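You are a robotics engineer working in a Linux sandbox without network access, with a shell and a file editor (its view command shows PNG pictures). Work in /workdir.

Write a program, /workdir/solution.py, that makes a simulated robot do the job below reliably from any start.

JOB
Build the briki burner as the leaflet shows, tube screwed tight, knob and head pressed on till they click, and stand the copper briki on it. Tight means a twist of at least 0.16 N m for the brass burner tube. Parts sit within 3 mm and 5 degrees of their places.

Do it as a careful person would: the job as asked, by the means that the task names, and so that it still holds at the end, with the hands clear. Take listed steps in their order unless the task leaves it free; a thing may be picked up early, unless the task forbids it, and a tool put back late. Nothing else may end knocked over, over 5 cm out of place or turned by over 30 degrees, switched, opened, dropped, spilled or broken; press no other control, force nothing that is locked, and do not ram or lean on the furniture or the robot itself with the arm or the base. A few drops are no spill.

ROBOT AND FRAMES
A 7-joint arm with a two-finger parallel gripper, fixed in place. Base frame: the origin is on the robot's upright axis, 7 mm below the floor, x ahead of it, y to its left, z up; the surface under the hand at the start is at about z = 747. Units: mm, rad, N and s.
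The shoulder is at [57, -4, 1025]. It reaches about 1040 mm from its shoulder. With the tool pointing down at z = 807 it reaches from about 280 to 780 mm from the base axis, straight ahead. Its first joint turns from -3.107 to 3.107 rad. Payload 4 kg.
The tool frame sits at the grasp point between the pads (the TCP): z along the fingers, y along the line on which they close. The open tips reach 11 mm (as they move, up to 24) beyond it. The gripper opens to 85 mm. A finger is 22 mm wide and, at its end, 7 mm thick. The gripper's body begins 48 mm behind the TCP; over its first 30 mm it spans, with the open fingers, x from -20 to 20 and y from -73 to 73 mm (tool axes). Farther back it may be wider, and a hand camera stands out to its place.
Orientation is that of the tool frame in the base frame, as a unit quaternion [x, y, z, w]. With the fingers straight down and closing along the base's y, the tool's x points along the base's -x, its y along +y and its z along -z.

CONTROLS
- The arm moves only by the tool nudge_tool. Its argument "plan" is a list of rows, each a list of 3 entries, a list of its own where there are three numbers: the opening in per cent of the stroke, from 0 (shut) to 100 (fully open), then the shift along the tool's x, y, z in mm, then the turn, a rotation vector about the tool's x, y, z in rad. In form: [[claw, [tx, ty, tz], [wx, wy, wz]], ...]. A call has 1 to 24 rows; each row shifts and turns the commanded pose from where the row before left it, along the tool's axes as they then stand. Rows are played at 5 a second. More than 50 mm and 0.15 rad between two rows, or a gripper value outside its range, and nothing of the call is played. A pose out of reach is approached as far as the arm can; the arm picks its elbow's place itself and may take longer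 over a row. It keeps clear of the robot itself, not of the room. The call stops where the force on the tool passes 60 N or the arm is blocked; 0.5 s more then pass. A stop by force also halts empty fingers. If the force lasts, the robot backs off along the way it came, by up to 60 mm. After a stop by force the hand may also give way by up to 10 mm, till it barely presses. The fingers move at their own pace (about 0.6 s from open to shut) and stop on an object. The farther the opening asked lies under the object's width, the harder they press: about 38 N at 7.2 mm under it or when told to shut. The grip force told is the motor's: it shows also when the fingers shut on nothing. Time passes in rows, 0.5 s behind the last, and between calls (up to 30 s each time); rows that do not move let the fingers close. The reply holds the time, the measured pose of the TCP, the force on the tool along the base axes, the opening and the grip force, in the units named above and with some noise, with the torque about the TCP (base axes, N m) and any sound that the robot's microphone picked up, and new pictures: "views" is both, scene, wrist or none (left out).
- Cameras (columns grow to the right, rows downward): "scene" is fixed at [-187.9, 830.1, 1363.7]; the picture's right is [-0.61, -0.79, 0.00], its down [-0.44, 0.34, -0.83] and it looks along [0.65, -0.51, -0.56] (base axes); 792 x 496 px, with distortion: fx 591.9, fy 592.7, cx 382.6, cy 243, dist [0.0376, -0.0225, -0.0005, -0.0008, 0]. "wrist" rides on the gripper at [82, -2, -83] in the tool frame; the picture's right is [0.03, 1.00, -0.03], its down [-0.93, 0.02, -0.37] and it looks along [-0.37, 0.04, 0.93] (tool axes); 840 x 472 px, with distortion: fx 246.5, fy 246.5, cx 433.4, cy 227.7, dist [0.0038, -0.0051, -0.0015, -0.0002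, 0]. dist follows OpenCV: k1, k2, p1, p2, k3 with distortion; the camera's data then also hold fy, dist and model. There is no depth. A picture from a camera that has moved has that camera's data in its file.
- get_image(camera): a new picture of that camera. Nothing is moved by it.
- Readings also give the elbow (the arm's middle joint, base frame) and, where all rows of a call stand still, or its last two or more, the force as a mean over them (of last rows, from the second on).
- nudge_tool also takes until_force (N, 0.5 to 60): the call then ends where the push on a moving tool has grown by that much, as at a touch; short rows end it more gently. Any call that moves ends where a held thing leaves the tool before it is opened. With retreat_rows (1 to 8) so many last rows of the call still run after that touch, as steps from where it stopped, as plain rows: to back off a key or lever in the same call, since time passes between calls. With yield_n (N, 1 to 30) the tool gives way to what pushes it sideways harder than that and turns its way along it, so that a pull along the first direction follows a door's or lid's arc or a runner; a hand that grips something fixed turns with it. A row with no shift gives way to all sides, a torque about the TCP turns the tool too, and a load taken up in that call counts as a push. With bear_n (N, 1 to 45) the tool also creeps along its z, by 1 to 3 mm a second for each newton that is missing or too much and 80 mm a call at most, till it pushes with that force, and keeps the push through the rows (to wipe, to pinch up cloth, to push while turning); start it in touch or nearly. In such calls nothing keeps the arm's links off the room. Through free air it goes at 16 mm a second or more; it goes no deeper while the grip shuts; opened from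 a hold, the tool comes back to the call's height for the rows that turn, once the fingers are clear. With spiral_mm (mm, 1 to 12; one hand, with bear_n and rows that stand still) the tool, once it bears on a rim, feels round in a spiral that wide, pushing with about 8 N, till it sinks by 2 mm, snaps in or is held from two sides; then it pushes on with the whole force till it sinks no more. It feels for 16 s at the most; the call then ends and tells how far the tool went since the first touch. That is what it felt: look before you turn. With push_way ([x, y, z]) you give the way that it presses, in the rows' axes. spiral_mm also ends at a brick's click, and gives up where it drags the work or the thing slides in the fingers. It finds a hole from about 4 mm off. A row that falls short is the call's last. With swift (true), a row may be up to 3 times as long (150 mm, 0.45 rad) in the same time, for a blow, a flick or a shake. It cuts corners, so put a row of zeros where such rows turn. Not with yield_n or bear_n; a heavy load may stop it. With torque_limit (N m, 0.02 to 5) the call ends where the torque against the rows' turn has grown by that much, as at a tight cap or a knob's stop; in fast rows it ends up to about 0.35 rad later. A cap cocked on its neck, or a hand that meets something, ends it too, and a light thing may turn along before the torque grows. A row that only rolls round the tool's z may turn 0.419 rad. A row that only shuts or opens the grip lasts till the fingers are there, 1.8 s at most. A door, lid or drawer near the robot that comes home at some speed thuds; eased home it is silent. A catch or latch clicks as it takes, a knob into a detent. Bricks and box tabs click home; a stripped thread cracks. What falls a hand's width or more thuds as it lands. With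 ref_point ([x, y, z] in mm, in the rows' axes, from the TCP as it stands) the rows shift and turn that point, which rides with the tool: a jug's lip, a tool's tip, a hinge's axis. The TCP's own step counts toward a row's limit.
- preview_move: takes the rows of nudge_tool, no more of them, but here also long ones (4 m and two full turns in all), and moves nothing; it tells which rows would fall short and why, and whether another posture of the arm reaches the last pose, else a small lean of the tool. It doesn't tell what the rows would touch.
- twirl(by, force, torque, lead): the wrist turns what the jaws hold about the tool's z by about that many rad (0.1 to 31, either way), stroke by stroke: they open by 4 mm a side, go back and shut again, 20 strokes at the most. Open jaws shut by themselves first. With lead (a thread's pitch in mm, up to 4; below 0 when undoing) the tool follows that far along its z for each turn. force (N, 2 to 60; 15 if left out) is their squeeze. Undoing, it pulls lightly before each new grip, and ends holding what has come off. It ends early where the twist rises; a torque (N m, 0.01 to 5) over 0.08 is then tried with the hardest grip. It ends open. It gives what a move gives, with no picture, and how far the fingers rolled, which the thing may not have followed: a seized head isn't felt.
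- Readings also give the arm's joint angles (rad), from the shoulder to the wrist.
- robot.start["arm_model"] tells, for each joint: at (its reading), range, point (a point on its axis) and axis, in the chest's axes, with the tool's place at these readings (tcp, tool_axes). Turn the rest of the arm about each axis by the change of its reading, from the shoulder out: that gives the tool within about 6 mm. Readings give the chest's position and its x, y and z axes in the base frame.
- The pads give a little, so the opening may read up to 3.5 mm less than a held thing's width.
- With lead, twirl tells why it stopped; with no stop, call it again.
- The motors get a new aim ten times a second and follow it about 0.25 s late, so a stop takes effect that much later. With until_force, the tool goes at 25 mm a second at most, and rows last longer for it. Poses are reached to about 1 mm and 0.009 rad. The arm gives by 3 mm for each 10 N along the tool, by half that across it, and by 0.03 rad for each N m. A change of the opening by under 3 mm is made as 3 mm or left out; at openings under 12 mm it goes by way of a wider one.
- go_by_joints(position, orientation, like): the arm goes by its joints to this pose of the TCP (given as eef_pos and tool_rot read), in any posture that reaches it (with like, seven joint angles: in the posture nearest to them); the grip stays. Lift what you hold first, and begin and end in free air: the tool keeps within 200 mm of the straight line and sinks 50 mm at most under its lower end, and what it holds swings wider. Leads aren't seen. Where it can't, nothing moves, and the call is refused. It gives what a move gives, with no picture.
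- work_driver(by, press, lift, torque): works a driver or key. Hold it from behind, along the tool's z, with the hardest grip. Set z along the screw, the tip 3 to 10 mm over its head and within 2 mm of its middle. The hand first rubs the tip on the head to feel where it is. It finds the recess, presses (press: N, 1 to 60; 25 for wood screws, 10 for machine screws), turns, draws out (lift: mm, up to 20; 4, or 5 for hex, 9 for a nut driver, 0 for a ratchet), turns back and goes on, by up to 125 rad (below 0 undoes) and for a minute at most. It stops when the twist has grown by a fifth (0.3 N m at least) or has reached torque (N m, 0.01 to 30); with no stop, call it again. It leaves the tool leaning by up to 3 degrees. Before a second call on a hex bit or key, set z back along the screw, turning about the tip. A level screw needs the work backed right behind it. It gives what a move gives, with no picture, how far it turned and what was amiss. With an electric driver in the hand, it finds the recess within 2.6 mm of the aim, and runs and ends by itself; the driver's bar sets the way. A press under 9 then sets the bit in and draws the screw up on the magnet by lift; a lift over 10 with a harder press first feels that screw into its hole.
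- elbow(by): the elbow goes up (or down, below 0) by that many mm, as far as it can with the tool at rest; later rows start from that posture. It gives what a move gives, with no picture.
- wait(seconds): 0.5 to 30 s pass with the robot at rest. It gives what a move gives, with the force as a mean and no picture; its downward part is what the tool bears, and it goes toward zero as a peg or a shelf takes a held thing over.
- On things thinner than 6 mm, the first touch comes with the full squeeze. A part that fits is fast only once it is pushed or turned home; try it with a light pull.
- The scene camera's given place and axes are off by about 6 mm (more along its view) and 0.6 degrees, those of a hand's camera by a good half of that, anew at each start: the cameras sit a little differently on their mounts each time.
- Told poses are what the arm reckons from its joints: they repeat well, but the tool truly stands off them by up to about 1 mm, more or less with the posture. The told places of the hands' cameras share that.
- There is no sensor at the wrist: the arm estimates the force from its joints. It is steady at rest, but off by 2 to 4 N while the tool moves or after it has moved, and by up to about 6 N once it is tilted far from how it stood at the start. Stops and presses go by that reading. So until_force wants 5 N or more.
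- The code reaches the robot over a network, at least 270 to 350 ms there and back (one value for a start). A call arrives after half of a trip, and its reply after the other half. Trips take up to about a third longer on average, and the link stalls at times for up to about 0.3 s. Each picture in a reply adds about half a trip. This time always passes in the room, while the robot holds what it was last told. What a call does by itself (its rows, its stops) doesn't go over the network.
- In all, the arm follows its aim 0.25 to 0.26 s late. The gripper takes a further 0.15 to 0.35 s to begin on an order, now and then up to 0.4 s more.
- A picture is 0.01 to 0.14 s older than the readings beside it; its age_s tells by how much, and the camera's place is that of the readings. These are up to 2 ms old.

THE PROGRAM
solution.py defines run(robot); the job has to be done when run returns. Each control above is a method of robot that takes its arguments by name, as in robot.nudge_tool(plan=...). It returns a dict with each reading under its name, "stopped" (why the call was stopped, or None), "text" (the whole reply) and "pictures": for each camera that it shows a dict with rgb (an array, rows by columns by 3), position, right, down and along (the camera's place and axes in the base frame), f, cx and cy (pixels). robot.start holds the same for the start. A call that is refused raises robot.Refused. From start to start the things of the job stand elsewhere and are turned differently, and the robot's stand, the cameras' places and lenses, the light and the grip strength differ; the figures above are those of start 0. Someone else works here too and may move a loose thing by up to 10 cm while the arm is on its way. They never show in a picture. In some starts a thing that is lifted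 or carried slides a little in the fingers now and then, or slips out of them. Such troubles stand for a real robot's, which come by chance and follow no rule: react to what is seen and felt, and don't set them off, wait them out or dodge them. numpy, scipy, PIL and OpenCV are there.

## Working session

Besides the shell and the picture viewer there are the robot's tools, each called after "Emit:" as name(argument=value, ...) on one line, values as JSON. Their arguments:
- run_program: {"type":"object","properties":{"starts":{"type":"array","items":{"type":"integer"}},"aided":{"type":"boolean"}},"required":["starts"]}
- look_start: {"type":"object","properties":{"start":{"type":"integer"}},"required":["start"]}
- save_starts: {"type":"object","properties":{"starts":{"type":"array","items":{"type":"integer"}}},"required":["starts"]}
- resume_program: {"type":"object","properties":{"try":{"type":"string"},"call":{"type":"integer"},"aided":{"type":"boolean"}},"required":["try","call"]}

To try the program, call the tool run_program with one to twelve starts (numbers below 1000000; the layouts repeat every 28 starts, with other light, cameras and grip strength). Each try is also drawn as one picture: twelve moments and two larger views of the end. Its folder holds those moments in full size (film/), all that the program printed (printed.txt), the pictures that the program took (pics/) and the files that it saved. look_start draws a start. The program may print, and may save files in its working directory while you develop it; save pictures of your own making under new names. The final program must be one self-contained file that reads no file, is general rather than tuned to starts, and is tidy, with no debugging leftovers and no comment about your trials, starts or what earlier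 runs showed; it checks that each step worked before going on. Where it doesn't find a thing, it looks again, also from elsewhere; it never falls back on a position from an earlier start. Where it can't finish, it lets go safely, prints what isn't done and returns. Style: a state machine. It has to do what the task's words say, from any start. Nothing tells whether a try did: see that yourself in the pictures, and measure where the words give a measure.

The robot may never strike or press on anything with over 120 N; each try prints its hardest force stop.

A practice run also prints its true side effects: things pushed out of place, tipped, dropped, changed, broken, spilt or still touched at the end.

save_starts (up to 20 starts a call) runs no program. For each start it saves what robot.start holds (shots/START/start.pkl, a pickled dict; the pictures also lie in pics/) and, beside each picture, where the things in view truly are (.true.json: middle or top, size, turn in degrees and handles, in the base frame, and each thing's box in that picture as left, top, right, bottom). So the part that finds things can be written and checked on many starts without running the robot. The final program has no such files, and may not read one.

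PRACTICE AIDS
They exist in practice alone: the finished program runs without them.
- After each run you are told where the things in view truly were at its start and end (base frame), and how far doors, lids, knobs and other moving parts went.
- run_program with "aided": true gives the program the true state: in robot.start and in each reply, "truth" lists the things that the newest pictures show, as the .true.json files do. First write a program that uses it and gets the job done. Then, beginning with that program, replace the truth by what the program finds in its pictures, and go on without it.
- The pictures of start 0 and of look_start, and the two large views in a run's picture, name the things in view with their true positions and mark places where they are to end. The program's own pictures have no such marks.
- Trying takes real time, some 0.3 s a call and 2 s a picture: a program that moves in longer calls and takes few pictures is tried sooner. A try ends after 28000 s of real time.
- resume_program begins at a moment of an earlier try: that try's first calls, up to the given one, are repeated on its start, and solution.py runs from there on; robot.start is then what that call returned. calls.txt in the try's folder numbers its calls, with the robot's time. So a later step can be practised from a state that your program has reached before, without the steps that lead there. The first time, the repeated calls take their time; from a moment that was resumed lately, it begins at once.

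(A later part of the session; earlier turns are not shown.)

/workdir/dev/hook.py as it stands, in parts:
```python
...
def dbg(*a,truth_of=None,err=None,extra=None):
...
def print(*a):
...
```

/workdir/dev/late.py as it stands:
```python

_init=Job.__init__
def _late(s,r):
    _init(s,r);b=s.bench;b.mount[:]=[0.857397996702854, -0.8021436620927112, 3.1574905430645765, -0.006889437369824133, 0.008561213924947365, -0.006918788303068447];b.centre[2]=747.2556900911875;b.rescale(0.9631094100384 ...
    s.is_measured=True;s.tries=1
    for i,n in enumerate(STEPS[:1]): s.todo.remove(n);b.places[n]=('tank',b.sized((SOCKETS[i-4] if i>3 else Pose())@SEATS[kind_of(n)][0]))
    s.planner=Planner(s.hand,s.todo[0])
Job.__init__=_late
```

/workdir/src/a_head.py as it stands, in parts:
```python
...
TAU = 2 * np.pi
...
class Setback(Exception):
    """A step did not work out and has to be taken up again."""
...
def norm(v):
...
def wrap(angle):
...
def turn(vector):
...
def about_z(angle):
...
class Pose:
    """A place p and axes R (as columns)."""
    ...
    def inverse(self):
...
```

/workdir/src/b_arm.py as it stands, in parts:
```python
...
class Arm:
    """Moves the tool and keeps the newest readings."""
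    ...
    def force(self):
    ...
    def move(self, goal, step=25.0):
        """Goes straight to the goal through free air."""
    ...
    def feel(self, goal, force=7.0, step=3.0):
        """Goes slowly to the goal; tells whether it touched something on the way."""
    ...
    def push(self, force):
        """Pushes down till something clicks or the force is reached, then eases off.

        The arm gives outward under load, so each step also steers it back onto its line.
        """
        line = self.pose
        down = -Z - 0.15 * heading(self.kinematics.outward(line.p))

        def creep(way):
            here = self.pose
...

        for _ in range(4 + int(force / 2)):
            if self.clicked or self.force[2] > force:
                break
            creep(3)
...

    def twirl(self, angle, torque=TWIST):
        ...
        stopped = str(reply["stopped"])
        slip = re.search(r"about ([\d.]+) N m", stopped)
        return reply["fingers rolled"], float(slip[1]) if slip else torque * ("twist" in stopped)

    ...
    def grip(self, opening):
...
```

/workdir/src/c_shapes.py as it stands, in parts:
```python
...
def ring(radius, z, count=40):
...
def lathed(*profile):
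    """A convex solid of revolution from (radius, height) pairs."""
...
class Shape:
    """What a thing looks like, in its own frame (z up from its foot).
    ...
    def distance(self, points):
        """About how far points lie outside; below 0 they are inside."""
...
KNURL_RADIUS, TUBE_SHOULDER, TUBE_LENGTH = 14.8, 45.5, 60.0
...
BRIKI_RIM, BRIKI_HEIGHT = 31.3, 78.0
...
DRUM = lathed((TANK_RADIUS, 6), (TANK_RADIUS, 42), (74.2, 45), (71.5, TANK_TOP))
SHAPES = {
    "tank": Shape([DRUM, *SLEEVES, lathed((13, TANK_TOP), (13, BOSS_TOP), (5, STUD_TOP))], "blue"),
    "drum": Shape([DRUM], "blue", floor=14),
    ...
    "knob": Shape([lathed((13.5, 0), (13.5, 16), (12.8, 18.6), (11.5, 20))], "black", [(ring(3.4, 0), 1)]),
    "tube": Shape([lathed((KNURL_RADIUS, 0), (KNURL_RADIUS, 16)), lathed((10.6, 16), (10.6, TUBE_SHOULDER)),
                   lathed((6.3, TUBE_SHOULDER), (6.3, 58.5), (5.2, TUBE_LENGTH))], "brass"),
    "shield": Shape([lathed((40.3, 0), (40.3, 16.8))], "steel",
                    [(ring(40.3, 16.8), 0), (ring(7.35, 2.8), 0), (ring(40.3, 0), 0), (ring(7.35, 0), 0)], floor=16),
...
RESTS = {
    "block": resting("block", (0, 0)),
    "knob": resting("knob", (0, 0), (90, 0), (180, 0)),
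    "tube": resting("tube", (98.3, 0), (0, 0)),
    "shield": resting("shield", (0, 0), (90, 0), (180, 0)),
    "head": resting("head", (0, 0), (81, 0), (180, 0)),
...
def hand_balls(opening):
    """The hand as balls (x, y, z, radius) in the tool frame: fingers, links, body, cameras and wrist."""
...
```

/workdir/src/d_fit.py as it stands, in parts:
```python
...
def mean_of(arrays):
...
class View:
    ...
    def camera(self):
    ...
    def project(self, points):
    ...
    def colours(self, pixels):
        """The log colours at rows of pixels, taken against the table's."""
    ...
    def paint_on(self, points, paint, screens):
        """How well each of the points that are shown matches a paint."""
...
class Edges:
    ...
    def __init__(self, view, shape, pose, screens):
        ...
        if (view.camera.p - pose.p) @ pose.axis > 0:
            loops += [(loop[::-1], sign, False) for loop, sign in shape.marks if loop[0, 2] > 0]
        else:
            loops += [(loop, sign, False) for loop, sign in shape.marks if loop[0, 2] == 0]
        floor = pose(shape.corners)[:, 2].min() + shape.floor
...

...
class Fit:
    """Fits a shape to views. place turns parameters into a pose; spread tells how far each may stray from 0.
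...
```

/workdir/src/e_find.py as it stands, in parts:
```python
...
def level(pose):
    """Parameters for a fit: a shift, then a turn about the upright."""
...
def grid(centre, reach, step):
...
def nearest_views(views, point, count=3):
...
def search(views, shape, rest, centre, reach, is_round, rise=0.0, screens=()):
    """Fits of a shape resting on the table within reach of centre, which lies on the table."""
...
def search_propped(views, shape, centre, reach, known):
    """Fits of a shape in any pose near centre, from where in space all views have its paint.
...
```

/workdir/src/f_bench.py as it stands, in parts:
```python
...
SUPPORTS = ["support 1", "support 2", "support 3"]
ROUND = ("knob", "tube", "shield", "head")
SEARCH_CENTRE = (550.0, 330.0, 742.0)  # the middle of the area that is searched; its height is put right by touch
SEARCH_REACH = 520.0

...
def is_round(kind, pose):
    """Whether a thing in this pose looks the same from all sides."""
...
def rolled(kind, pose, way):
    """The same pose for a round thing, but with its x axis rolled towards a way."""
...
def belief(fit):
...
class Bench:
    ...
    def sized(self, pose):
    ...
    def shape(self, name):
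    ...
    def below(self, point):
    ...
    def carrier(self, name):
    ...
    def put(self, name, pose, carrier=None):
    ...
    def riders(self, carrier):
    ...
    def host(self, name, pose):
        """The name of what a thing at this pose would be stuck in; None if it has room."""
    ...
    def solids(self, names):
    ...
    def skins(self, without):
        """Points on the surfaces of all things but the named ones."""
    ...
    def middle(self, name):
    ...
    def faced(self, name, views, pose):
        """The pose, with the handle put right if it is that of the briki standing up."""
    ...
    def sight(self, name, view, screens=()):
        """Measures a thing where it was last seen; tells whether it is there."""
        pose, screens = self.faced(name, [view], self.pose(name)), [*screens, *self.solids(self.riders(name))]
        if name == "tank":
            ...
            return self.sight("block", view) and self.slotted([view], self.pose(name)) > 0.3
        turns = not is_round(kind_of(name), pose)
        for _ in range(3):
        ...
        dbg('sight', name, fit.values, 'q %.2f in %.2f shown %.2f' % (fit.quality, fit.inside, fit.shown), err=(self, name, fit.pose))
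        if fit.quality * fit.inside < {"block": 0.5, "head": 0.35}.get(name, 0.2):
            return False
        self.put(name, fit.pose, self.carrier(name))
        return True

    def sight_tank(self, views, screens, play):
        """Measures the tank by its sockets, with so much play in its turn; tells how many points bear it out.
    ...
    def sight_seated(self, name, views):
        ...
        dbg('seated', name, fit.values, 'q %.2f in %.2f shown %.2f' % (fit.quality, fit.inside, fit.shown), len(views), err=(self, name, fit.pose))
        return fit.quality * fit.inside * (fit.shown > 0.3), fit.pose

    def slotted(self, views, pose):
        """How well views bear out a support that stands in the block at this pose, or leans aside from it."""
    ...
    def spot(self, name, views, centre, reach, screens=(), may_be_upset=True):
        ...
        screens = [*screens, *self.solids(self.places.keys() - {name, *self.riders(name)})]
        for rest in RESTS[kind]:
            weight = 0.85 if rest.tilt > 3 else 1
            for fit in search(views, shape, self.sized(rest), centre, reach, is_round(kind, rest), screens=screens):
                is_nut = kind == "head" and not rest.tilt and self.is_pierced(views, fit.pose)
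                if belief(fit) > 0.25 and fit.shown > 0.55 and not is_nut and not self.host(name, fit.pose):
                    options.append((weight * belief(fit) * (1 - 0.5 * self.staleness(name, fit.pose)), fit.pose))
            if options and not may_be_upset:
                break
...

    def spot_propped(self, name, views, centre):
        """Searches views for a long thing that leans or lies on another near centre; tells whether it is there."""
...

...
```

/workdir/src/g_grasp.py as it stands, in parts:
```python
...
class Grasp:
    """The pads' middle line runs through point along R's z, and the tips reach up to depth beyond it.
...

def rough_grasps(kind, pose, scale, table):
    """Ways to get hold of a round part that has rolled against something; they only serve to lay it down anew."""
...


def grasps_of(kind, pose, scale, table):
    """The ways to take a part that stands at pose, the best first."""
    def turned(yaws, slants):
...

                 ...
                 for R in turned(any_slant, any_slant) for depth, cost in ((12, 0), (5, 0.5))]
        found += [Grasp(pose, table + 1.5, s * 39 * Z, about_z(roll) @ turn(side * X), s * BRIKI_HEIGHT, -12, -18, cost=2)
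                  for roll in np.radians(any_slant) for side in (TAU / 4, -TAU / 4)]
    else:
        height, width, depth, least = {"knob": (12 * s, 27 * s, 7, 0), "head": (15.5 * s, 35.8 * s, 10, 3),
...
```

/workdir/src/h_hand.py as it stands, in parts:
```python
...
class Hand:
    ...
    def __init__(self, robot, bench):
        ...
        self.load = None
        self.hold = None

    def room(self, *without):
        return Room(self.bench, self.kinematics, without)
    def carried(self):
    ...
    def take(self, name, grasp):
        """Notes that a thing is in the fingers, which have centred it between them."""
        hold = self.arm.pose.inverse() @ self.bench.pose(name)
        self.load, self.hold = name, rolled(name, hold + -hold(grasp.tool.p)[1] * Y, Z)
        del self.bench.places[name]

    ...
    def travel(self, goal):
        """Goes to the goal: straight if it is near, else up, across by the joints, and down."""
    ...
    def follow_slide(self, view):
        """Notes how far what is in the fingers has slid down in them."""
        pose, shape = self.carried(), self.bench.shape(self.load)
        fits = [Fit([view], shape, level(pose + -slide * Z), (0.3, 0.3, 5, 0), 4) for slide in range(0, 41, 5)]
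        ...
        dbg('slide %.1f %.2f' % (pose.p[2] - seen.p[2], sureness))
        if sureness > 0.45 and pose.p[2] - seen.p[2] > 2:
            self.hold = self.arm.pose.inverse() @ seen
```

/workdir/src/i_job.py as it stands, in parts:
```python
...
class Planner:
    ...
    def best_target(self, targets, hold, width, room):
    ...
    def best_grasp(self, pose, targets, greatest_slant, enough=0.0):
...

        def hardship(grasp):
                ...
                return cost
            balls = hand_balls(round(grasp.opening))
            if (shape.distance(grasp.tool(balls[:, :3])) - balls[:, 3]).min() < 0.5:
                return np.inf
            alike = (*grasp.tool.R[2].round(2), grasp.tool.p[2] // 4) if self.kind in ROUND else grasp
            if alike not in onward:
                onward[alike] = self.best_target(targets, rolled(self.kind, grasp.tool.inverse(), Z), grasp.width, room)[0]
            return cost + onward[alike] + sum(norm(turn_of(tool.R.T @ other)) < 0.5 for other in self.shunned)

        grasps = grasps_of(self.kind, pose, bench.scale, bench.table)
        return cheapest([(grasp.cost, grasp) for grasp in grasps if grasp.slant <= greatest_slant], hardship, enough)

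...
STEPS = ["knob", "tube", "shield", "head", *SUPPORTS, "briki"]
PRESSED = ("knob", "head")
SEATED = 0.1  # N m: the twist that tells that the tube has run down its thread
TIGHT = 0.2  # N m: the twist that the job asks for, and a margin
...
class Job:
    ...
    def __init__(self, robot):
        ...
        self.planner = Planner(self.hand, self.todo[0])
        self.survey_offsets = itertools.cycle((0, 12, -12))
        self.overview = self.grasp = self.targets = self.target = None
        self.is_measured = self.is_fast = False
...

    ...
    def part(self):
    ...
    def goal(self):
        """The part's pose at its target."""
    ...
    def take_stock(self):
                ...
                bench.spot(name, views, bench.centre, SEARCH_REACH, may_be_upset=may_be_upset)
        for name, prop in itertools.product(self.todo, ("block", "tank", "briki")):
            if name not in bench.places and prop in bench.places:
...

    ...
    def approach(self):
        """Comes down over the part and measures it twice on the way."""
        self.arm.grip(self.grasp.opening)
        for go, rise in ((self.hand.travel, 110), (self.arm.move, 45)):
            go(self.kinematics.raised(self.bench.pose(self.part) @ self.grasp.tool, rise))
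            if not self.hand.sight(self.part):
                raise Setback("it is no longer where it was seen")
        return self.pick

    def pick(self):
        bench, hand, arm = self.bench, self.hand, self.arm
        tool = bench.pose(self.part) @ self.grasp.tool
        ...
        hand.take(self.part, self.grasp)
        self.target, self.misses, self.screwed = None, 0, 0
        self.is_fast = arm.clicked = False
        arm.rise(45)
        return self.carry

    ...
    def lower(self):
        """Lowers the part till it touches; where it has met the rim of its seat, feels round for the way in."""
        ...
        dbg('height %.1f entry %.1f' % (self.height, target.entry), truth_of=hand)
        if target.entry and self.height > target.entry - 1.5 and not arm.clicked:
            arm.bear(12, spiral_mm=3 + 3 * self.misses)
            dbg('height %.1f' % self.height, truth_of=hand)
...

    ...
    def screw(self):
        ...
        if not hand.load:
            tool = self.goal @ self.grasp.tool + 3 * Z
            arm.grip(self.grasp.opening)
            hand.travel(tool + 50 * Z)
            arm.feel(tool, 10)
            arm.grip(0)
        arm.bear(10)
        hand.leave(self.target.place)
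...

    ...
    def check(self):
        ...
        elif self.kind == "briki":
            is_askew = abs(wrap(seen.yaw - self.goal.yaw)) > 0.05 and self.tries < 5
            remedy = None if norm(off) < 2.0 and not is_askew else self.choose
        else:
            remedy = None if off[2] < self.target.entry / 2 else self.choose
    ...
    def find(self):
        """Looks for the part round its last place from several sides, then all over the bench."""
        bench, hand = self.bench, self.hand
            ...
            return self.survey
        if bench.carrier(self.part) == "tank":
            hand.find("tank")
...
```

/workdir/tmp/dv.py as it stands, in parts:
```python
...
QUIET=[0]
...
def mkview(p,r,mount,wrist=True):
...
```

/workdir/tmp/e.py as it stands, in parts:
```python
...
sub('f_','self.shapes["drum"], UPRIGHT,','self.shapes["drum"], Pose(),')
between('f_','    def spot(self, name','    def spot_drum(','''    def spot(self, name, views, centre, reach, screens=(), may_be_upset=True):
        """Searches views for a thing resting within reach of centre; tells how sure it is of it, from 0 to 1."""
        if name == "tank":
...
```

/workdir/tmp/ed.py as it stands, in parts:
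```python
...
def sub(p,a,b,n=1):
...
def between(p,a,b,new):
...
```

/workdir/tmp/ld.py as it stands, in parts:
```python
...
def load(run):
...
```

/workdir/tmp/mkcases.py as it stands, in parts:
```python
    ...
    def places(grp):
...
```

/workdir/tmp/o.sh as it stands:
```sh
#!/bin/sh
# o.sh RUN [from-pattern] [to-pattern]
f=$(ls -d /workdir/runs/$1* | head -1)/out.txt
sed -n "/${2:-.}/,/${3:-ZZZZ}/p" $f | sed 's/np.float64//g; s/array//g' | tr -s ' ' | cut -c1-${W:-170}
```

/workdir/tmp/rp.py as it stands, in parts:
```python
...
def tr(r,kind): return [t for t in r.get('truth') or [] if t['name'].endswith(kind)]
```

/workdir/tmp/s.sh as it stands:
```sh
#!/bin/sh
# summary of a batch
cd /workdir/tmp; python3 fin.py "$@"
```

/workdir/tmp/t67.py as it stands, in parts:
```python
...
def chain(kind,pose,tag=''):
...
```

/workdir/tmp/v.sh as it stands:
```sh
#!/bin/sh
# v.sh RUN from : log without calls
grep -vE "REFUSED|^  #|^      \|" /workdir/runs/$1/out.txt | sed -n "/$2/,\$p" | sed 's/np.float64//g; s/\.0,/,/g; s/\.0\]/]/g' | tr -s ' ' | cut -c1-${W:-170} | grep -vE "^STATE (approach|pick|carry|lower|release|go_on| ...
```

```bash
cd /workdir/tmp; cat ed.py; cat > e20.py <<'E'
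from ed import *
# push on after the click
sub('b_','''"""Pushes down till something clicks or the force is reached, then eases off.
''','''"""Pushes down till the force is reached, or till the work has clicked and sits firm; then eases off.
''')
sub('b_','''            if self.clicked or self.force[2] > force:
''','''            if self.force[2] > (12 if self.clicked else force):
''')
sub('b_','''        slip = re.search(''','''        if "nothing" in stopped:
            raise Setback("it is no longer between the fingers")
        slip = re.search(''')
# tube marks
sub('c_','''(6.3, 58.5), (5.2, TUBE_LENGTH))], "brass"),''','''(6.3, 58.5), (5.2, TUBE_LENGTH))], "brass",
                  [(ring(5.6, TUBE_LENGTH), -1), (ring(10.6, TUBE_SHOULDER), -1)]),''')
sub('d_','''            loops += [(loop[::-1], sign, False) for loop, sign in shape.marks if loop[0, 2] > 0]
''','''            loops += [(loop[::-1], sign, False) for loop, sign in shape.marks
                      if loop[0, 2] > 0 and (pose.tilt < 0.5 or not sign)]
''')
# bench
sub('f_','''ROUND = ("knob", "tube", "shield", "head")
''','''ROUND = ("knob", "tube", "shield", "head")
PRESSED = ("knob", "head")
''')
sub('i_','''PRESSED = ("knob", "head")
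''','')
between('f_','''        pose, screens = self.faced(name, [view], self.pose(name)), [*screens''','''        turns = not is_round''','''        pose, distance = self.faced(name, [view], self.pose(name)), norm(self.middle(name) - view.camera.p)
        others = self.solids(other for other in self.places if other != name and not self.carrier(name))
        screens = [*screens, *self.solids(self.riders(name)),
                   *(solid for solid in others if norm(solid.mean(0) - view.camera.p) < distance)]
        if name == "tank":
            return self.sight_tank([view], screens, 0.01) > 0
        if self.carrier(name) == "block":
            least = 0.3 if self.sight("block", view) else 0.5
            return self.slotted([view], self.pose(name)) > least
''')
sub('f_','''        if fit.quality * fit.inside < {"block": 0.5, "head": 0.35}.get(name, 0.2):
            return False
''','''        least = {"block": 0.5, "head": 0.35}.get(name, 0.2)
        if fit.quality * fit.inside < least or fit.shown < 0.1 or self.is_other_way_up(name, [view], pose):
            return False
''')
sub('f_','''        self.put(name, fit.pose, self.carrier(name))
''','''        self.put(name, pose, self.carrier(name))
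''')
sub('f_','''        return fit.quality * fit.inside * (fit.shown > 0.3), fit.pose
''','''        return fit.quality * fit.inside * (fit.shown > 0.3 and -5 < fit.values[2] < 30), fit.pose
''')
between('f_','''        for rest in RESTS[kind]:
''','''            if options and not may_be_upset''','''        for rest in RESTS[kind]:
            for fit in search(views, shape, self.sized(rest), centre, reach, is_round(kind, rest), screens=screens):
                if belief(fit) > 0.25 and fit.shown > 0.55 and not self.host(name, fit.pose):
                    options.append((belief(fit) * self.likelihood(name, views, fit.pose), fit.pose))
            options = [option for option in options if option[0] > 0]
''')
between('f_','''    def spot_propped''','''        dbg('propped\'''','''    def spot_propped(self, name, views, centre):
        """Searches views for a small part that leans or lies on another near centre; tells whether it is there."""
        views = nearest_views(views, centre, 4)
        if name in ("tank", "block", "briki") or len(views) < 3:
            return False
        fits = search_propped(views, self.shape(name), self.below(centre), 170, self.skins([name]))
        sureness, pose = max(((fit.quality * fit.inside * (fit.shown > 0.7) * self.likelihood(name, views, fit.pose),
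                               fit.pose) for fit in fits), key=by_rating)
''')
between('f_','''    def staleness''','''class Room''','''    def likelihood(self, name, views, pose):
        """From 0 to 1, how likely it is that what has a thing's outline at this pose is that thing.

        It speaks against it if the paint was there from the first, when it belonged to something that is no part.
        The ends of a knob on its side look alike, so it is taken to point the way it did.
        """
        probes, paint = pose(self.shape(name).probes), self.shape(name).paint
        staleness = mean_of(view.paint_on(probes, paint, self.first_solids) for view in self.first_views)
        is_reversed = name == "knob" and name in self.places and pose.axis @ self.pose(name).axis < -0.5
        weight = 0.85 if pose.tilt > 3 or is_reversed else 1
        return weight * (1 - 0.5 * staleness) * (not self.is_other_way_up(name, views, pose))

    def is_other_way_up(self, name, views, pose):
        """Whether a knob or head on end belies its pose: the underside is dark in the middle, as a nut is."""
        if name not in PRESSED or not is_round(name, pose):
            return False
        top = pose(10 * self.scale * Z) + 8 * self.scale * Z
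        dips = [np.median(view.colours(view.project(top + ring(9, 0, 12))[None])[..., 2])
                - view.colours(view.project(grid(top, 3, 1)))[..., 2].min() for view in nearest_views(views, top)]
        dbg(extra=dips)
        return bool(dips) and (np.mean(dips) < 0.25 if pose.tilt > 3 else np.mean(dips) > 0.5)


''')
E
python3 e20.py; cat > t78.py <<'E'
from rp import *
QUIET[0]=1
R={}
for d in sorted(glob.glob('../runs/0[45]*')):
    if d[8:11] not in('045','052'): continue
    o=open(d+'/out.txt').read()
    cal=re.findall(r'^calib \d+ \[.*?\] \[(.*?)\] \[(.*?)\] \[(.*?)\] (\S+)',o,re.M)[-1]
    mount=np.r_[np.array(cal[0].split(),float),np.array(cal[1].split(),float)/1000];s=float(cal[3])
    L=pickle.load(open(d+'/log.pkl','rb'))
    for r in L:
        if 'wrist' not in (r.get('pictures') or {}) or not re.search('survey|approach|looks_round',r['tag']): continue
        p=r['pictures']['wrist'];p['rgb']=cv2.imdecode(p['rgb'],1);v=mkview(p,r,mount)
        for k in('knob','head'):
            for t in tr(r,k):
                if 5<t['tilt']<175 or t['centre'][2]>float(cal[2].split()[2])+15: continue
                top=np.array(t['centre'])+8*s*Z
                if not nearest_views([v],top): continue
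                dip=[np.median(v.colours(v.project(top+ring(q,0,12))[None])[...,2])-v.colours(v.project(grid(top,3,1)))[...,2].min() for q in(8,9)]
                R.setdefault((k,t['tilt']>90,bool(norm(v.camera.p-top)<300)),[]).append(dip)
        p['rgb']=None
for k,x in sorted(R.items()): print(k,len(x),np.percentile(x,[0,5,50,95,99,100],axis=0).T)
E
time python3 t78.py
```

```text
import glob
def sub(p,a,b,n=1):
    p=glob.glob('/workdir/src/%s*'%p)[0] if '/' not in p else p
    t=open(p).read(); assert a in t,(p,a); open(p,'w').write(t.replace(a,b) if n==0 else t.replace(a,b,n))
def between(p,a,b,new):
    p=glob.glob('/workdir/src/%s*'%p)[0] if '/' not in p else p
    t=open(p).read(); i=t.index(a); j=t.index(b,i+1) if b else len(t); open(p,'w').write(t[:i]+new+t[j:])
('head', False, False) 216 [[-0.09 -0.    0.07  0.17  0.23  0.26]
 [-0.13 -0.04  0.06  0.16  0.23  0.25]]
('head', False, True) 114 [[-0.08 -0.01  0.07  0.19  0.22  0.24]
 [-0.13 -0.04  0.06  0.19  0.22  0.23]]
('head', True, False) 21 [[-0.    0.1   0.86  1.2   1.52  1.6 ]
 [-0.    0.1   0.97  1.3   1.58  1.65]]
('head', True, True) 48 [[0.71 0.73 1.14 1.74 1.86 1.9 ]
 [0.82 0.83 1.2  1.82 1.87 1.91]]
('knob', False, False) 118 [[-0.01  0.    0.04  0.09  0.1   0.11]
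 [-0.08 -0.01  0.03  0.09  0.12  0.14]]
('knob', False, True) 48 [[ 0.03  0.04  0.07  0.12  0.21  0.25]
 [-0.01  0.01  0.07  0.12  0.21  0.27]]
('knob', True, True) 10 [[1.91 1.93 2.09 2.21 2.22 2.22]
 [1.91 1.93 2.09 2.21 2.21 2.21]]
real	0m24.396s
user	0m20.269s
sys	0m1.040s
```

```bash
cd /workdir/tmp; cat > e21.py <<'E'
from ed import *
sub('f_','''        dbg(extra=dips)
''','')
sub('h_','''        self.hold = None
''','''        self.hold = None
        self.slide = 0.0
''')
sub('h_','''        self.load, self.hold = name, rolled(name, hold + -hold(grasp.tool.p)[1] * Y, Z)
''','''        self.load, self.hold, self.slide = name, rolled(name, hold + -hold(grasp.tool.p)[1] * Y, Z), 0.0
''')
sub('h_','''        if sureness > 0.45 and pose.p[2] - seen.p[2] > 2:
            self.hold = self.arm.pose.inverse() @ seen
''','''        if sureness > 0.42 and pose.p[2] - seen.p[2] > 2:
            self.hold = self.arm.pose.inverse() @ seen
            self.slide += pose.p[2] - seen.p[2]
''')
between('i_','''            balls = hand_balls(round(grasp.opening))
''','''            return cost + onward''','''            balls = hand_balls(round(grasp.opening))
            for rise in range(0, 45, 7):
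                if (shape.distance(grasp.tool(balls[:, :3]) + rise * pose.R[2]) - balls[:, 3]).min() < 0.5:
                    return np.inf
            alike = (*grasp.tool.R[2].round(2), grasp.tool.p[2] // 4) if self.kind in ROUND else grasp
            if alike not in onward:
                hold = rolled(self.kind, grasp.tool.inverse(), Z)
                onward[alike] = self.best_target(targets, hold, grasp.width, room)[0]
''')
sub('i_','''        grasps = grasps_of(self.kind, pose, bench.scale, bench.table)
''','''        lowest = pose(shape.corners)[:, 2].min()
        grasps = grasps_of(self.kind, pose, bench.scale, bench.table if lowest < bench.table + 15 else lowest + 1.5)
''')
sub('g_','''        found += [Grasp(pose, table + 1.5, s * 39 * Z, about_z(roll) @ turn(side * X), s * BRIKI_HEIGHT, -12, -18, cost=2)
                  for roll in np.radians(any_slant) for side in (TAU / 4, -TAU / 4)]
''','''        end_on = [about_z(roll) @ turn(side * X) for roll in np.radians(any_slant) for side in (TAU / 4, -TAU / 4)]
        found += [Grasp(pose, table + 1.5, s * 39 * Z, R, s * BRIKI_HEIGHT, -12, -18, cost=2) for R in end_on]
''')
t=open('/workdir/src/g_grasp.py').read().replace('table + ','ground + ').replace('scale, table)','scale, ground)').replace('that stands at pose, the best first','that stands at pose on something of the height ground, the best first');open('/workdir/src/g_grasp.py','w').write(t)
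between('i_','''    def pick(self):
''','''        self.target, self.misses, self.screwed = None''','''    def close_on(self, pose):
        """Feels its way down to the part at this pose and shuts the fingers. A grasp that fails is shunned."""
        arm, tool = self.arm, pose @ self.grasp.tool
        self.planner.shunned.append(tool.R)
        arm.move(tool + 35 * Z)
        if arm.feel(tool, 10) and arm.pose.p[2] > tool.p[2] + 2.5:
            raise Setback("the fingers met something on the way down")
        arm.grip(0)
        if abs(arm.width - self.grasp.width) > 4.5:
            arm.grip(max(self.grasp.opening, arm.width + 8))
            raise Setback("the fingers did not close on it")
        self.planner.shunned.pop()

    def pick(self):
        hand, arm = self.hand, self.arm
        self.close_on(self.bench.pose(self.part))
        hand.take(self.part, self.grasp)
''')
sub('i_','''            if not self.hand.sight(self.part):
                raise''','''            if not self.hand.sight(self.part):
                self.planner.shunned += [self.arm.pose.R] * (self.tries > 2)
                raise''')
sub('i_','''        if target.entry and self.height > target.entry - 1.5 and not arm.clicked:
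''','''        if target.entry and self.height + hand.slide > target.entry - 1.5 and not arm.clicked:
''')
sub('i_','''            tool = self.goal @ self.grasp.tool + 3 * Z
            arm.grip(self.grasp.opening)
            hand.travel(tool + 50 * Z)
            arm.feel(tool, 10)
            arm.grip(0)
''','''            arm.grip(self.grasp.opening)
            hand.travel(self.goal @ self.grasp.tool + 55 * Z)
            self.close_on(self.goal + 3 * Z)
''')
sub('i_','''            is_askew = abs(wrap(seen.yaw - self.goal.yaw)) > 0.05 and self.tries < 5
            remedy = None if norm(off) < 2.0 and not is_askew else self.choose
''','''            share = max(norm(off) / 3, abs(wrap(seen.yaw - self.goal.yaw)) / np.radians(5))
            remedy = None if share < next(self.allowances) else self.choose
''')
sub('i_','''        self.overview = self.grasp''','''        self.allowances = itertools.chain((0.55, 0.6, 0.7), itertools.repeat(0.8))  # shares of the tolerance
        self.overview = self.grasp''')
E
python3 e21.py; cd ..; cat tmp/mklate.py; cat build.sh; grep -n "" runs/052_start153/calls.txt | awk '$2>388 && $2<430' | tr '\n' ';'; echo;  grep -n "" runs/052_start154/calls.txt | awk '$2>250 && $2<320' | tr '\n' ';'; echo; grep -n "slipped" -B3 runs/052_start146/out.txt | head -5;  grep -n "" runs/052_start146/calls.txt | awk '$2>120 && $2<220' | tr '\n' ';'
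```

```text
# mklate.py RUN ndone -> dev/late.py : take up a resumed try with its calibration and the first parts done
from rp import *
import sys
QUIET[0]=1
job,L,P,V=setup(sys.argv[1]);b=job.bench;t=b.pose('tank')
if len(sys.argv)>3:
    tt=[x for r in L if r['time']<float(sys.argv[3]) for x in tr(r,'tank')][-1];t=Pose(b.below(tt['centre']),about_z(np.radians(tt['yaw']-90)))
open('/workdir/dev/late.py','w').write(f'''
_init=Job.__init__
def _late(s,r):
    _init(s,r);b=s.bench;b.mount[:]={b.mount.tolist()};b.centre[2]={b.table};b.rescale({b.scale});b.put('tank',Pose({t.p.tolist()},about_z({t.yaw})))
    s.is_measured=True;s.tries=1
    for i,n in enumerate(STEPS[:{sys.argv[2]}]): s.todo.remove(n);b.places[n]=('tank',b.sized((SOCKETS[i-4] if i>3 else Pose())@SEATS[kind_of(n)][0]))
    s.planner=Planner(s.hand,s.todo[0])
Job.__init__=_late
''')
import base64
sv=[k for k in range(len(P)) if 'survey' in P[k][0]][:6]
data=[({k:(v.tolist() if hasattr(v,'tolist') else v) for k,v in P[k][1].items() if k!='rgb'},cv2.imencode('.jpg',P[k][1]['rgb'],[cv2.IMWRITE_JPEG_QUALITY,80])[1].tobytes(),list(P[k][2]['eef_pos']),list(P[k][2]['tool_rot']),float(P[k][2]['grip_width'])) for k in sv]
blob=base64.b64encode(pickle.dumps((data,[x.tolist() for x in b.first_solids]))).decode()
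open('/workdir/dev/late.py','a').write(f'''
import base64,pickle
_d,_s=pickle.loads(base64.b64decode("{blob}"))
def _late2(s,r):
    _late(s,r);b=s.bench;b.first_solids=[np.array(x) for x in _s]
    b.first_views=[View(p|dict(rgb=cv2.imdecode(np.frombuffer(j,np.uint8),1)),b.mount,Pose(e,Rotation.from_quat(q).as_matrix()),w) for p,j,e,q,w in _d]
    b.clutter=Clutter(b.first_views,b.centre,b.first_solids)
Job.__init__=_late2
''')
#!/bin/sh
# ./build.sh            final;  ./build.sh dev [extra.py]   with hook
cd /workdir
if [ "$1" = dev ]; then shift; cat src/*.py "$@" dev/hook.py > solution.py
else cat src/*.py | grep -v '^ *dbg(' > solution.py; fi
python3 -m py_compile solution.py && wc -l solution.py
112:112 388.1 s nudge_tool;113:113 389.7 s nudge_tool;114:114 391.6 s nudge_tool;115:115 391.9 s get_image;116:116 393.9 s nudge_tool;117:117 397.7 s go_by_joints;118:118 398.1 s get_image;119:119 399.7 s nudge_tool;120:120 400.1 s get_image;121:121 401.4 s nudge_tool;122:122 404.7 s nudge_tool;123:123 406.9 s nudge_tool;124:124 408.5 s nudge_tool;125:125 410.1 s nudge_tool;126:126 413.8 s go_by_joints;127:127 414.2 s get_image;128:128 415.7 s nudge_tool;129:129 417.1 s nudge_tool;130:130 420.2 s nudge_tool;131:131 422.2 s nudge_tool;132:132 424.2 s nudge_tool;133:133 425.3 s nudge_tool;134:134 425.7 s get_image;135:135 427.8 s nudge_tool;136:136 428.1 s get_image;
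110:110 250.1 s nudge_tool;111:111 252.0 s nudge_tool;112:112 253.8 s nudge_tool;113:113 255.6 s nudge_tool;114:114 260.0 s go_by_joints;115:115 264.4 s go_by_joints;116:116 265.4 s nudge_tool;117:117 265.8 s get_image;118:118 267.4 s nudge_tool;119:119 267.7 s get_image;120:120 269.0 s nudge_tool;121:121 272.2 s nudge_tool;122:122 273.8 s nudge_tool;123:123 275.5 s nudge_tool;124:124 277.5 s go_by_joints;125:125 277.8 s get_image;126:126 280.5 s nudge_tool;127:127 280.8 s get_image;128:128 282.8 s nudge_tool;129:129 285.7 s nudge_tool;130:130 288.1 s nudge_tool;131:131 311.4 s twirl;132:132 313.8 s twirl;133:133 316.1 s twirl;134:134 317.9 s nudge_tool;135:135 319.7 s nudge_tool;
50-STATE carry knob
51-  #30 swing<travel<carry  t108 [368.2, 383.1, 803.4] F [1.0, 1.9, 0.1] w 0.0 q3 -0.03
52-      | stopped: the held thing left the tool; the commanded pose is now the measured one
53:PRINT knob: it slipped out of the fingers
--
50:50 124.2 s nudge_tool;51:51 135.9 s go_by_joints;52:52 136.2 s get_image;53:53 138.0 s nudge_tool;54:54 138.3 s get_image;55:55 139.6 s nudge_tool;56:56 142.8 s nudge_tool;57:57 144.4 s nudge_tool;58:58 146.0 s nudge_tool;59:59 159.8 s go_by_joints;60:60 160.1 s get_image;61:61 163.1 s nudge_tool;62:62 163.4 s get_image;63:63 165.1 s nudge_tool;64:64 167.5 s nudge_tool;65:65 185.0 s nudge_tool;66:66 186.2 s nudge_tool;67:67 188.0 s nudge_tool;68:68 189.0 s nudge_tool;69:69 194.5 s go_by_joints;70:70 194.8 s get_image;71:71 200.7 s go_by_joints;72:72 201.0 s get_image;73:73 204.0 s nudge_tool;74:74 204.3 s get_image;75:75 206.0 s nudge_tool;76:76 208.4 s nudge_tool;
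```

```bash
cd /workdir; cat > dev/e30.py <<'E'

def run(robot):
    arm = Arm(robot); arm.opening = 0; arm.clicked = True
    def show():
        r = robot.get_image(camera="wrist")
        print([(t['name'][-6:], t['foot_top_z'], t['tilt']) for t in r['truth'] if t['name'][-4:] in ('head', 'tube', 'ield')])
    show(); arm.push(12); show(); arm.grip(41); show()
E
./build.sh dev dev/e30.py
```

```text
2195 solution.py
```

Emit:
resume_program(try="052_start153", call=130, aided=true)

```text
start 153: the program ran to its end; ended at 429 s after 9 calls; force stops 0; side effects: the hand isn't clear of burner tube; picture: runs/053_start153/film.png
truly, at the start (base frame, mm): blue burner tank middle [463.0, 256.0, 768.0], turned -79.0 degrees; steel wind shield middle [638.0, 350.0, 740.0], turned -30.0 degrees; black pot support middle [749.0, 160.0, 786.0], turned -99.0 degrees; black pot support middle [789.0, 153.0, 786.0], turned -99.0 degrees; black pot support middle [830.0, 146.0, 786.0], turned -99.0 degrees; copper briki middle [588.0, 144.0, 785.0], turned -145.0 degrees; black valve knob middle [484.0, 429.0, 741.0], turned -111.0 degrees; brass burner tube middle [298.0, 441.0, 744.0], turned 156.0 degrees; brass burner head middle [558.0, 473.0, 741.0], turned 89.0 degrees; small parts block middle [787.0, 136.0, 745.0], turned -99.0 degrees; green coffee pack middle [466.0, -364.0, 751.0], turned -13.0 degrees
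truly, at the end (base frame, mm): blue burner tank middle [462.0, 257.0, 768.0], turned -79.0 degrees; steel wind shield middle [463.0, 257.0, 844.0], turned -20.0 degrees; copper briki middle [588.0, 144.0, 785.0], turned -145.0 degrees; black valve knob middle [414.0, 247.0, 791.0], turned -117.0 degrees; brass burner tube middle [462.0, 257.0, 822.0], turned 65.0 degrees; brass burner head middle [462.0, 257.0, 849.0], turned 69.0 degrees; blue trough lid middle [378.0, 626.0, 746.0], turned 35.0 degrees; briki burner leaflet middle [785.0, 528.0, 871.0], turned -56.0 degrees; brass thumb nut middle [161.0, 543.0, 740.0], turned -77.0 degrees
```

```bash
cd /workdir; tmp/o.sh 053
```

```text
PRINT [('shield', [836.0, 853.0], 0), ('r tube', [793.0, 852.0], 0), ('r head', [842.0, 862.0], 0)]
 #1 creep<push t421 [461.7, 256.0, 870.1] F [-2.5, -0.9, 4.0] w 34.5 q3 0.01
 #2 creep<push t422 [461.7, 256.0, 868.3] F [-0.9, -0.5, 6.4] w 34.5 q3 0.01
 | heard: snap
 #3 creep<push t424 [461.9, 256.0, 867.1] F [-1.3, -0.7, 9.2] w 34.5 q3 0.01
 #4 creep<push t425 [461.9, 256.0, 867.1] F [-2.1, 0.0, 14.5] w 34.5 q3 0.01
 #5 creep<push t426 [461.9, 256.0, 867.2] F [1.6, 1.6, -1.3] w 34.5 q3 0.01
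PRINT [('shield', [836.0, 853.0], 0), ('r tube', [793.0, 852.0], 0), ('r head', [839.0, 859.0], 0)]
 #6 grip t429 [461.9, 256.1, 867.1] F [-1.2, -0.2, 2.2] w 40.8 q3 0.01
PRINT [('shield', [836.0, 853.0], 0), ('r tube', [793.0, 852.0], 0), ('r head', [839.0, 859.0], 0)]
```

```bash
cd /workdir
cd tmp; cat > e22.py <<'E'
from ed import *
sub('b_','(12 if self.clicked else force)','(min(force, 20) if self.clicked else force)')
sub('i_','''            self.is_fast = arm.clicked
''','''            dbg('pushed %.1f' % self.height, arm.clicked)
            self.is_fast = arm.clicked and self.height < 1
''')
E
python3 e22.py; cd ..; grep -n "def push" -A22 src/b_arm.py; grep -n "def close_on" -A24 src/i_job.py; sed -n '/def sight(self, name, view/,/def sight_tank/p' src/f_bench.py; cat tmp/reg2.py; ls tmp/cases
```

```text
175:    def push(self, force):
176-        """Pushes down till the force is reached, or till the work has clicked and sits firm; then eases off.
177-
178-        The arm gives outward under load, so each step also steers it back onto its line.
179-        """
180-        line = self.pose
181-        down = -Z - 0.15 * heading(self.kinematics.outward(line.p))
182-
183-        def creep(way):
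184-            here = self.pose
185-            shift = (line.p - here.p) * [1, 1, 0] + way * down
186-            self.play([self.row(shift @ here.R, turn_of(here.R.T @ line.R)), self.row()])
187-
188-        for _ in range(4 + int(force / 2)):
189-            if self.force[2] > (min(force, 20) if self.clicked else force):
190-                break
191-            creep(3)
192-        for _ in range(8):
193-            if self.force[2] < 5:
194-                break
195-            creep(-min(0.7 * self.force[2], 12))
196-
197-    def twirl(self, angle, torque=TWIST):
255:    def close_on(self, pose):
256-        """Feels its way down to the part at this pose and shuts the fingers. A grasp that fails is shunned."""
257-        arm, tool = self.arm, pose @ self.grasp.tool
258-        self.planner.shunned.append(tool.R)
259-        arm.move(tool + 35 * Z)
260-        if arm.feel(tool, 10) and arm.pose.p[2] > tool.p[2] + 2.5:
261-            raise Setback("the fingers met something on the way down")
262-        arm.grip(0)
263-        if abs(arm.width - self.grasp.width) > 4.5:
264-            arm.grip(max(self.grasp.opening, arm.width + 8))
265-            raise Setback("the fingers did not close on it")
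266-        self.planner.shunned.pop()
267-
268-    def pick(self):
269-        hand, arm = self.hand, self.arm
270-        self.close_on(self.bench.pose(self.part))
271-        hand.take(self.part, self.grasp)
272-        self.target, self.misses, self.screwed = None, 0, 0
273-        self.is_fast = arm.clicked = False
274-        arm.rise(45)
275-        return self.carry
276-
277-    def carry(self):
278-        """Takes the part over its target, above everything that may have been moved meanwhile."""
279-        bench, hand, planner = self.bench, self.hand, self.planner
    def sight(self, name, view, screens=()):
        """Measures a thing where it was last seen; tells whether it is there."""
        pose, distance = self.faced(name, [view], self.pose(name)), norm(self.middle(name) - view.camera.p)
        others = self.solids(other for other in self.places if other != name and not self.carrier(name))
        screens = [*screens, *self.solids(self.riders(name)),
                   *(solid for solid in others if norm(solid.mean(0) - view.camera.p) < distance)]
        if name == "tank":
            return self.sight_tank([view], screens, 0.01) > 0
        if self.carrier(name) == "block":
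            least = 0.3 if self.sight("block", view) else 0.5
            return self.slotted([view], self.pose(name)) > least
        turns = not is_round(kind_of(name), pose)
        for _ in range(3):
            fit = Fit([view], self.shape(name), level(pose), (4, 4, 0, 0.05 * turns), 8, screens)
            pose = fit.pose
            if norm(fit.values) < 4 or fit.inside < 0.3:
                break
        dbg('sight', name, fit.values, 'q %.2f in %.2f shown %.2f' % (fit.quality, fit.inside, fit.shown), err=(self, name, fit.pose))
        least = {"block": 0.5, "head": 0.35}.get(name, 0.2)
        if fit.quality * fit.inside < least or fit.shown < 0.1 or self.is_other_way_up(name, [view], pose):
            return False
        self.put(name, pose, self.carrier(name))
        return True

    def sight_tank(self, views, screens, play):
from reg import *
for run in sys.argv[1:]:
    s=run[9:]+': '
    for b,k,mode,views,centre,reach,T in load_cases(run):
        v=b.spot(k,views,centre,reach,may_be_upset=mode!='first')
        s+='%s%s %.2f%s '%(k[:2],'' if mode=='first' else '/'+mode[0]+mode[-1],v,'' if not v or is_true(b,k,b.pose(k),T) else '!' if T else '?')
    print(s,flush=True)
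026_start64.pkl
026_start64.res
026_start72.pkl
026_start72.res
030_start78.pkl
030_start78.res
030_start81.pkl
030_start81.res
030_start82.pkl
030_start82.res
030_start83.pkl
030_start83.res
034_start85.pkl
034_start85.res
034_start87.pkl
034_start87.res
034_start90.pkl
034_start90.res
034_start93.pkl
034_start93.res
034_start95.pkl
034_start95.res
038_start100.pkl
038_start100.res
043_start128.pkl
043_start128.res
045_start133.pkl
045_start133.res
045_start135.pkl
045_start135.res
045_start139.pkl
045_start139.res
045_start141.pkl
045_start141.res
045_start143.pkl
045_start143.res
```

```bash
cd /workdir/tmp; cat > e23.py <<'E'
from ed import *
between('f_','''    def sight(self, name, view, screens=()):''','''        if name == "tank":
            return self.sight_tank([view]''','''    def before(self, name, view):
        """The solids that may hide some of a thing in a view."""
        foot, distance = np.vstack(self.solids([name]))[:, 2].min(), norm(self.middle(name) - view.camera.p)
        return self.solids(self.riders(name)) + [
            solid for solid in self.solids(self.places.keys() - {name})
            if solid[:, 2].max() > foot + 5 and norm(solid.mean(0) - view.camera.p) < distance]

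    def sight(self, name, view, screens=()):
        """Measures a thing where it was last seen; tells whether it is there."""
        pose, screens = self.faced(name, [view], self.pose(name)), [*screens, *self.before(name, view)]
''')
E
python3 e23.py; python3 mklate.py 052_start154 1 312; cd ..; ./build.sh dev dev/late.py
```

```text
2209 solution.py
```

Emit:
resume_program(try="052_start154", call=135, aided=true)

```text
start 154: the program ran to its end; ended at 876 s after 195 calls; force stops 0; side effects: none; picture: runs/054_start154/film.png
truly, at the start (base frame, mm): blue burner tank middle [403.0, 376.0, 773.0], turned 90.0 degrees; steel wind shield middle [423.0, 553.0, 747.0], turned -71.0 degrees; black pot support middle [755.0, 244.0, 790.0], turned 88.0 degrees; black pot support middle [717.0, 246.0, 790.0], turned 88.0 degrees; black pot support middle [679.0, 247.0, 790.0], turned 88.0 degrees; copper briki middle [613.0, 340.0, 789.0], turned -140.0 degrees; black valve knob middle [260.0, 409.0, 748.0], turned -45.0 degrees; brass burner tube middle [471.0, 229.0, 751.0], turned -105.0 degrees; brass burner head middle [366.0, 228.0, 748.0], turned -103.0 degrees; blue trough lid middle [256.0, 614.0, 754.0], turned 7.0 degrees; brass thumb nut middle [33.0, 578.0, 749.0], turned -30.0 degrees; batter sieve middle [143.0, 677.0, 751.0], turned 52.0 degrees; batter trough middle [92.0, 727.0, 763.0], turned 51.0 degrees
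truly, at the end (base frame, mm): blue burner tank middle [403.0, 375.0, 773.0], turned 85.0 degrees; steel wind shield middle [403.0, 375.0, 844.0], turned -17.0 degrees; black pot support middle [365.0, 378.0, 825.0], turned 175.0 degrees; black pot support middle [424.0, 406.0, 825.0], turned 55.0 degrees; black pot support middle [419.0, 341.0, 825.0], turned -65.0 degrees; copper briki middle [426.0, 408.0, 918.0], turned 55.0 degrees; black valve knob middle [449.0, 371.0, 794.0], turned -81.0 degrees
```

```bash
cd /workdir; tmp/s.sh 054; tmp/v.sh 054_start154 "STATE" | sed -n '1,/PRINT shield/p' | cut -c1-160 | head -90
```

```text
054_start154 L14 t876 F17 snaps1 ref0 briki off0.8 yaw0 tilt0 dz 1 2 1 0 -0,-0,-0 0
STATE survey tube
STATE take_stock tube
spot drum (array([402.85, 375.67, 739.16]), (0.5414866907159752))
tank [ 0.69 -0.36 0. -0.02] q 0.89 n 172 shown 1.00 ERR [ 0.5 -0.7 0. ] -0.9 tilt 0
tank [ 0.69 -0.36 0. -0.02] q 0.89 n 172 shown 1.00 ERR [ 0.5 -0.7 0. ] -0.9 tilt 0
spot block [([718, 261, 739], 0, 0.69), ([718, 261, 739], 0, 0.69), ([718, 261, 739], 0, 0.68)] 
slots [0.79 0.96 0.96]
spot briki [([644, 365, 739], 0, 0.65), ([644, 365, 739], 0, 0.34)] ERR [ 0.5 -0.1 -0.1] -0.1 tilt 0
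spot head [([366, 229, 739], 0, 0.58)] ERR [-0.4 0.7 0.2] 0.0 tilt 0
spot shield [([424, 554, 739], 0, 0.94)] ERR [ 0.1 -0.3 -0.2] 0.0 tilt 0
spot tube []
propped tube [617.14 355.07 777.34] 150 0.31 ERR [232. 27.7 -39.1] 143.2 tilt 98
propped tube [401.02 345.82 799.16] 99 0.70 ERR [0.2 0.4 1.9] 80.6 tilt 98
grasp seats inf None
grasp stands 2.58 0.79
sight tube [-0.63 0.4 0. 0.01] q 0.92 in 0.89 shown 1.00 ERR [-0.1 0.8 1.9] 81.4 tilt 98
sight tube [ 0.27 -0.53 0. -0. ] q 0.86 in 0.96 shown 1.00 ERR [0.1 0.3 1.9] 81.2 tilt 98
height 0.2 entry 0.0
 TRUE tube [-0.73 0.11 0.08] tilt 1 vs 0 w 19.6
grasp seats 0.21 0.00
sight tube [1.29 0.23 0. 0. ] q 0.78 in 0.98 shown 1.00 ERR [ 0.3 -0.6 -0.7] 0.0 tilt 0
sight tube [0.6 0.67 0. 0. ] q 0.67 in 0.98 shown 1.00 ERR [ 0.9 0.1 -0.7] 0.0 tilt 0
 TRUE tube [ 0.19 -0.61 -0.5 ] tilt 0 vs 0 w 19.9
slide 0.1 0.49
tank [-0.66 0.03 0. 0. ] q 1.00 n 99 shown 1.00 ERR [-0.1 -0.7 0. ] -0.7 tilt 0
 TRUE tube [ 0.74 -0.38 -0.81] tilt 0 vs 0 w 19.9
slide -0.5 0.41
tank [-0.02 -0.16 0. 0. ] q 1.00 n 97 shown 0.85 ERR [-0.1 -0.8 0. ] -0.6 tilt 0
height 6.0 entry 10.9
 TRUE tube [-0.11 0.23 0. ] tilt 0 vs 0 w 19.9
STATE screw tube
PRINT tube: turned by 25 rad, to a twist of 0.25 N m
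spot drum (array([403.11, 374.7 , 739.16]), (0.6542940015161169))
tank [ 0.04 -0.17 0. -0.07] q 1.00 n 91 shown 1.00 ERR [ 0.2 -0.5 0. ] 0.1 tilt 0
tank [ 0.04 -0.18 0. -0.01] q 1.00 n 91 shown 1.00 ERR [ 0.1 -0.5 0. ] 0.1 tilt 0
STATE check tube
seated tube [0.05 0.16 9.92 0. ] q 0.57 in 0.98 shown 1.00 1 ERR [ 0.2 -0.3 8.9] 0.0 tilt 0
seated tube [ 0.07 0.33 11.11 0. ] q 0.59 in 0.99 shown 1.00 2 ERR [ 0.2 -0.1 10.1] 0.0 tilt 0
centre [-0.15 0.1 0. 0. ] q 0.93 n 292 in 0.82 ERR [ 0. -0.4 0. ] 0.1 tilt 0
seated tube [0.01 0.4 3.27 0. ] q 0.67 in 0.98 shown 1.00 3 ERR [0. 0. 2.3] 0.0 tilt 0
check [0.01 0.4 3.27] True
PRINT tube: in its place
grasp seats 0.06 0.00
sight shield [-0.97 -0.35 0. 0. ] q 0.75 in 0.98 shown 1.00 ERR [-0.9 -0.7 -0.2] 0.0 tilt 0
sight shield [ 0.12 -0.12 0. 0. ] q 0.74 in 0.96 shown 1.00 ERR [-0.8 -0.8 -0.2] 0.0 tilt 0
 TRUE shield [ 0.54 -0.27 -0.55] tilt 0 vs 0 w 72.5
tank [-0.05 -0.04 0. -0. ] q 1.00 n 43 shown 0.42 ERR [-0. -0.4 0. ] -0.1 tilt 0
height -0.6 entry 13.1
 TRUE shield [ 0.16 -0.65 0.05] tilt 0 vs 0 w 72.5
STATE check shield
seated shield [1.07 1.13 1.02 0. ] q 0.94 in 0.92 shown 1.00 1 ERR [1. 0.7 1.7] 0.0 tilt 0
check [1.07 1.13 1.02] False
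PRINT shield: in its place
```

```bash
cd /workdir/tmp; cat > e24.py <<'E'
from ed import *
between('c_','''    "tube": Shape(''','''    "shield": Shape(''','''    "tube": Shape(TUBE, "brass"),
    "upright tube": Shape(TUBE, "brass", [(ring(5.6, TUBE_LENGTH), -1), (ring(10.6, TUBE_SHOULDER), -1)]),
''')
sub('c_','''SHAPES = {
''','''TUBE = [lathed((KNURL_RADIUS, 0), (KNURL_RADIUS, 16)), lathed((10.6, 16), (10.6, TUBE_SHOULDER)),
        lathed((6.3, TUBE_SHOULDER), (6.3, 58.5), (5.2, TUBE_LENGTH))]
SHAPES = {
''')
sub('d_','''shape.marks
                      if loop[0, 2] > 0 and (pose.tilt < 0.5 or not sign)]''','''shape.marks if loop[0, 2] > 0]''')
sub('f_','''        for _ in range(3):
            fit = Fit([view], self.shape(name), level(pose)''','''        shape = self.shapes["upright tube"] if name == "tube" and not turns else self.shape(name)
        for _ in range(3):
            fit = Fit([view], shape, level(pose)''')
sub('h_','''"""Notes how far what is in the fingers has slid down in them."""
        pose, shape = self.carried(), self.bench.shape(self.load)''','''"""Notes how far the tube has slid down in the fingers."""
        pose, shape = self.carried(), self.bench.shapes["upright tube"]''')
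between('i_','''        """Looks for the part round its last place from several sides, then all over the bench."""''','''        if bench.carrier(self.part) == "tank":''','''        """Looks for the part round its last place, or round a thing that may hide it; then all over the bench."""
        bench, hand = self.bench, self.hand
        if self.part not in bench.places:
            prop = next(name for name in self.props if name in bench.places)
            bench.put(self.part, Pose(bench.below(bench.middle(prop))))
        elif self.tries % 6 == 0:
            return self.survey
''')
sub('i_','''itertools.product(self.todo, ("block", "tank", "briki"))''','''itertools.product(self.todo, PROPS)''')
sub('i_','''SEATED = 0.1''','''PROPS = ("tank", "block", "briki")  # what a fallen part may lean on or hide behind
SEATED = 0.1''')
sub('i_','''        self.survey_offsets = itertools.cycle((0, 12, -12))
''','''        self.survey_offsets, self.props = itertools.cycle((0, 12, -12)), itertools.cycle(PROPS)
''')
E
python3 e24.py; python3 mklate.py 052_start146 0; cd ..; ./build.sh dev dev/late.py; grep -n "rise t" runs/052_start146/out.txt | head -12 | cut -c1-100; grep -n "STATE release" runs/052_start146/out.txt | head -2;  grep -n "" runs/052_start146/calls.txt | awk '$2>300 && $2<345' | tr '\n' ';'
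```

```text
2214 solution.py
165:STATE release knob
272:STATE release knob
103:103 303.8 s go_by_joints;104:104 304.1 s get_image;105:105 305.9 s nudge_tool;106:106 306.2 s get_image;107:107 307.5 s nudge_tool;108:108 310.7 s nudge_tool;109:109 312.8 s nudge_tool;110:110 314.4 s nudge_tool;111:111 317.1 s nudge_tool;112:112 317.5 s get_image;113:113 320.5 s nudge_tool;114:114 320.8 s get_image;115:115 322.4 s nudge_tool;116:116 325.0 s nudge_tool;117:117 342.6 s nudge_tool;118:118 343.8 s nudge_tool;
```

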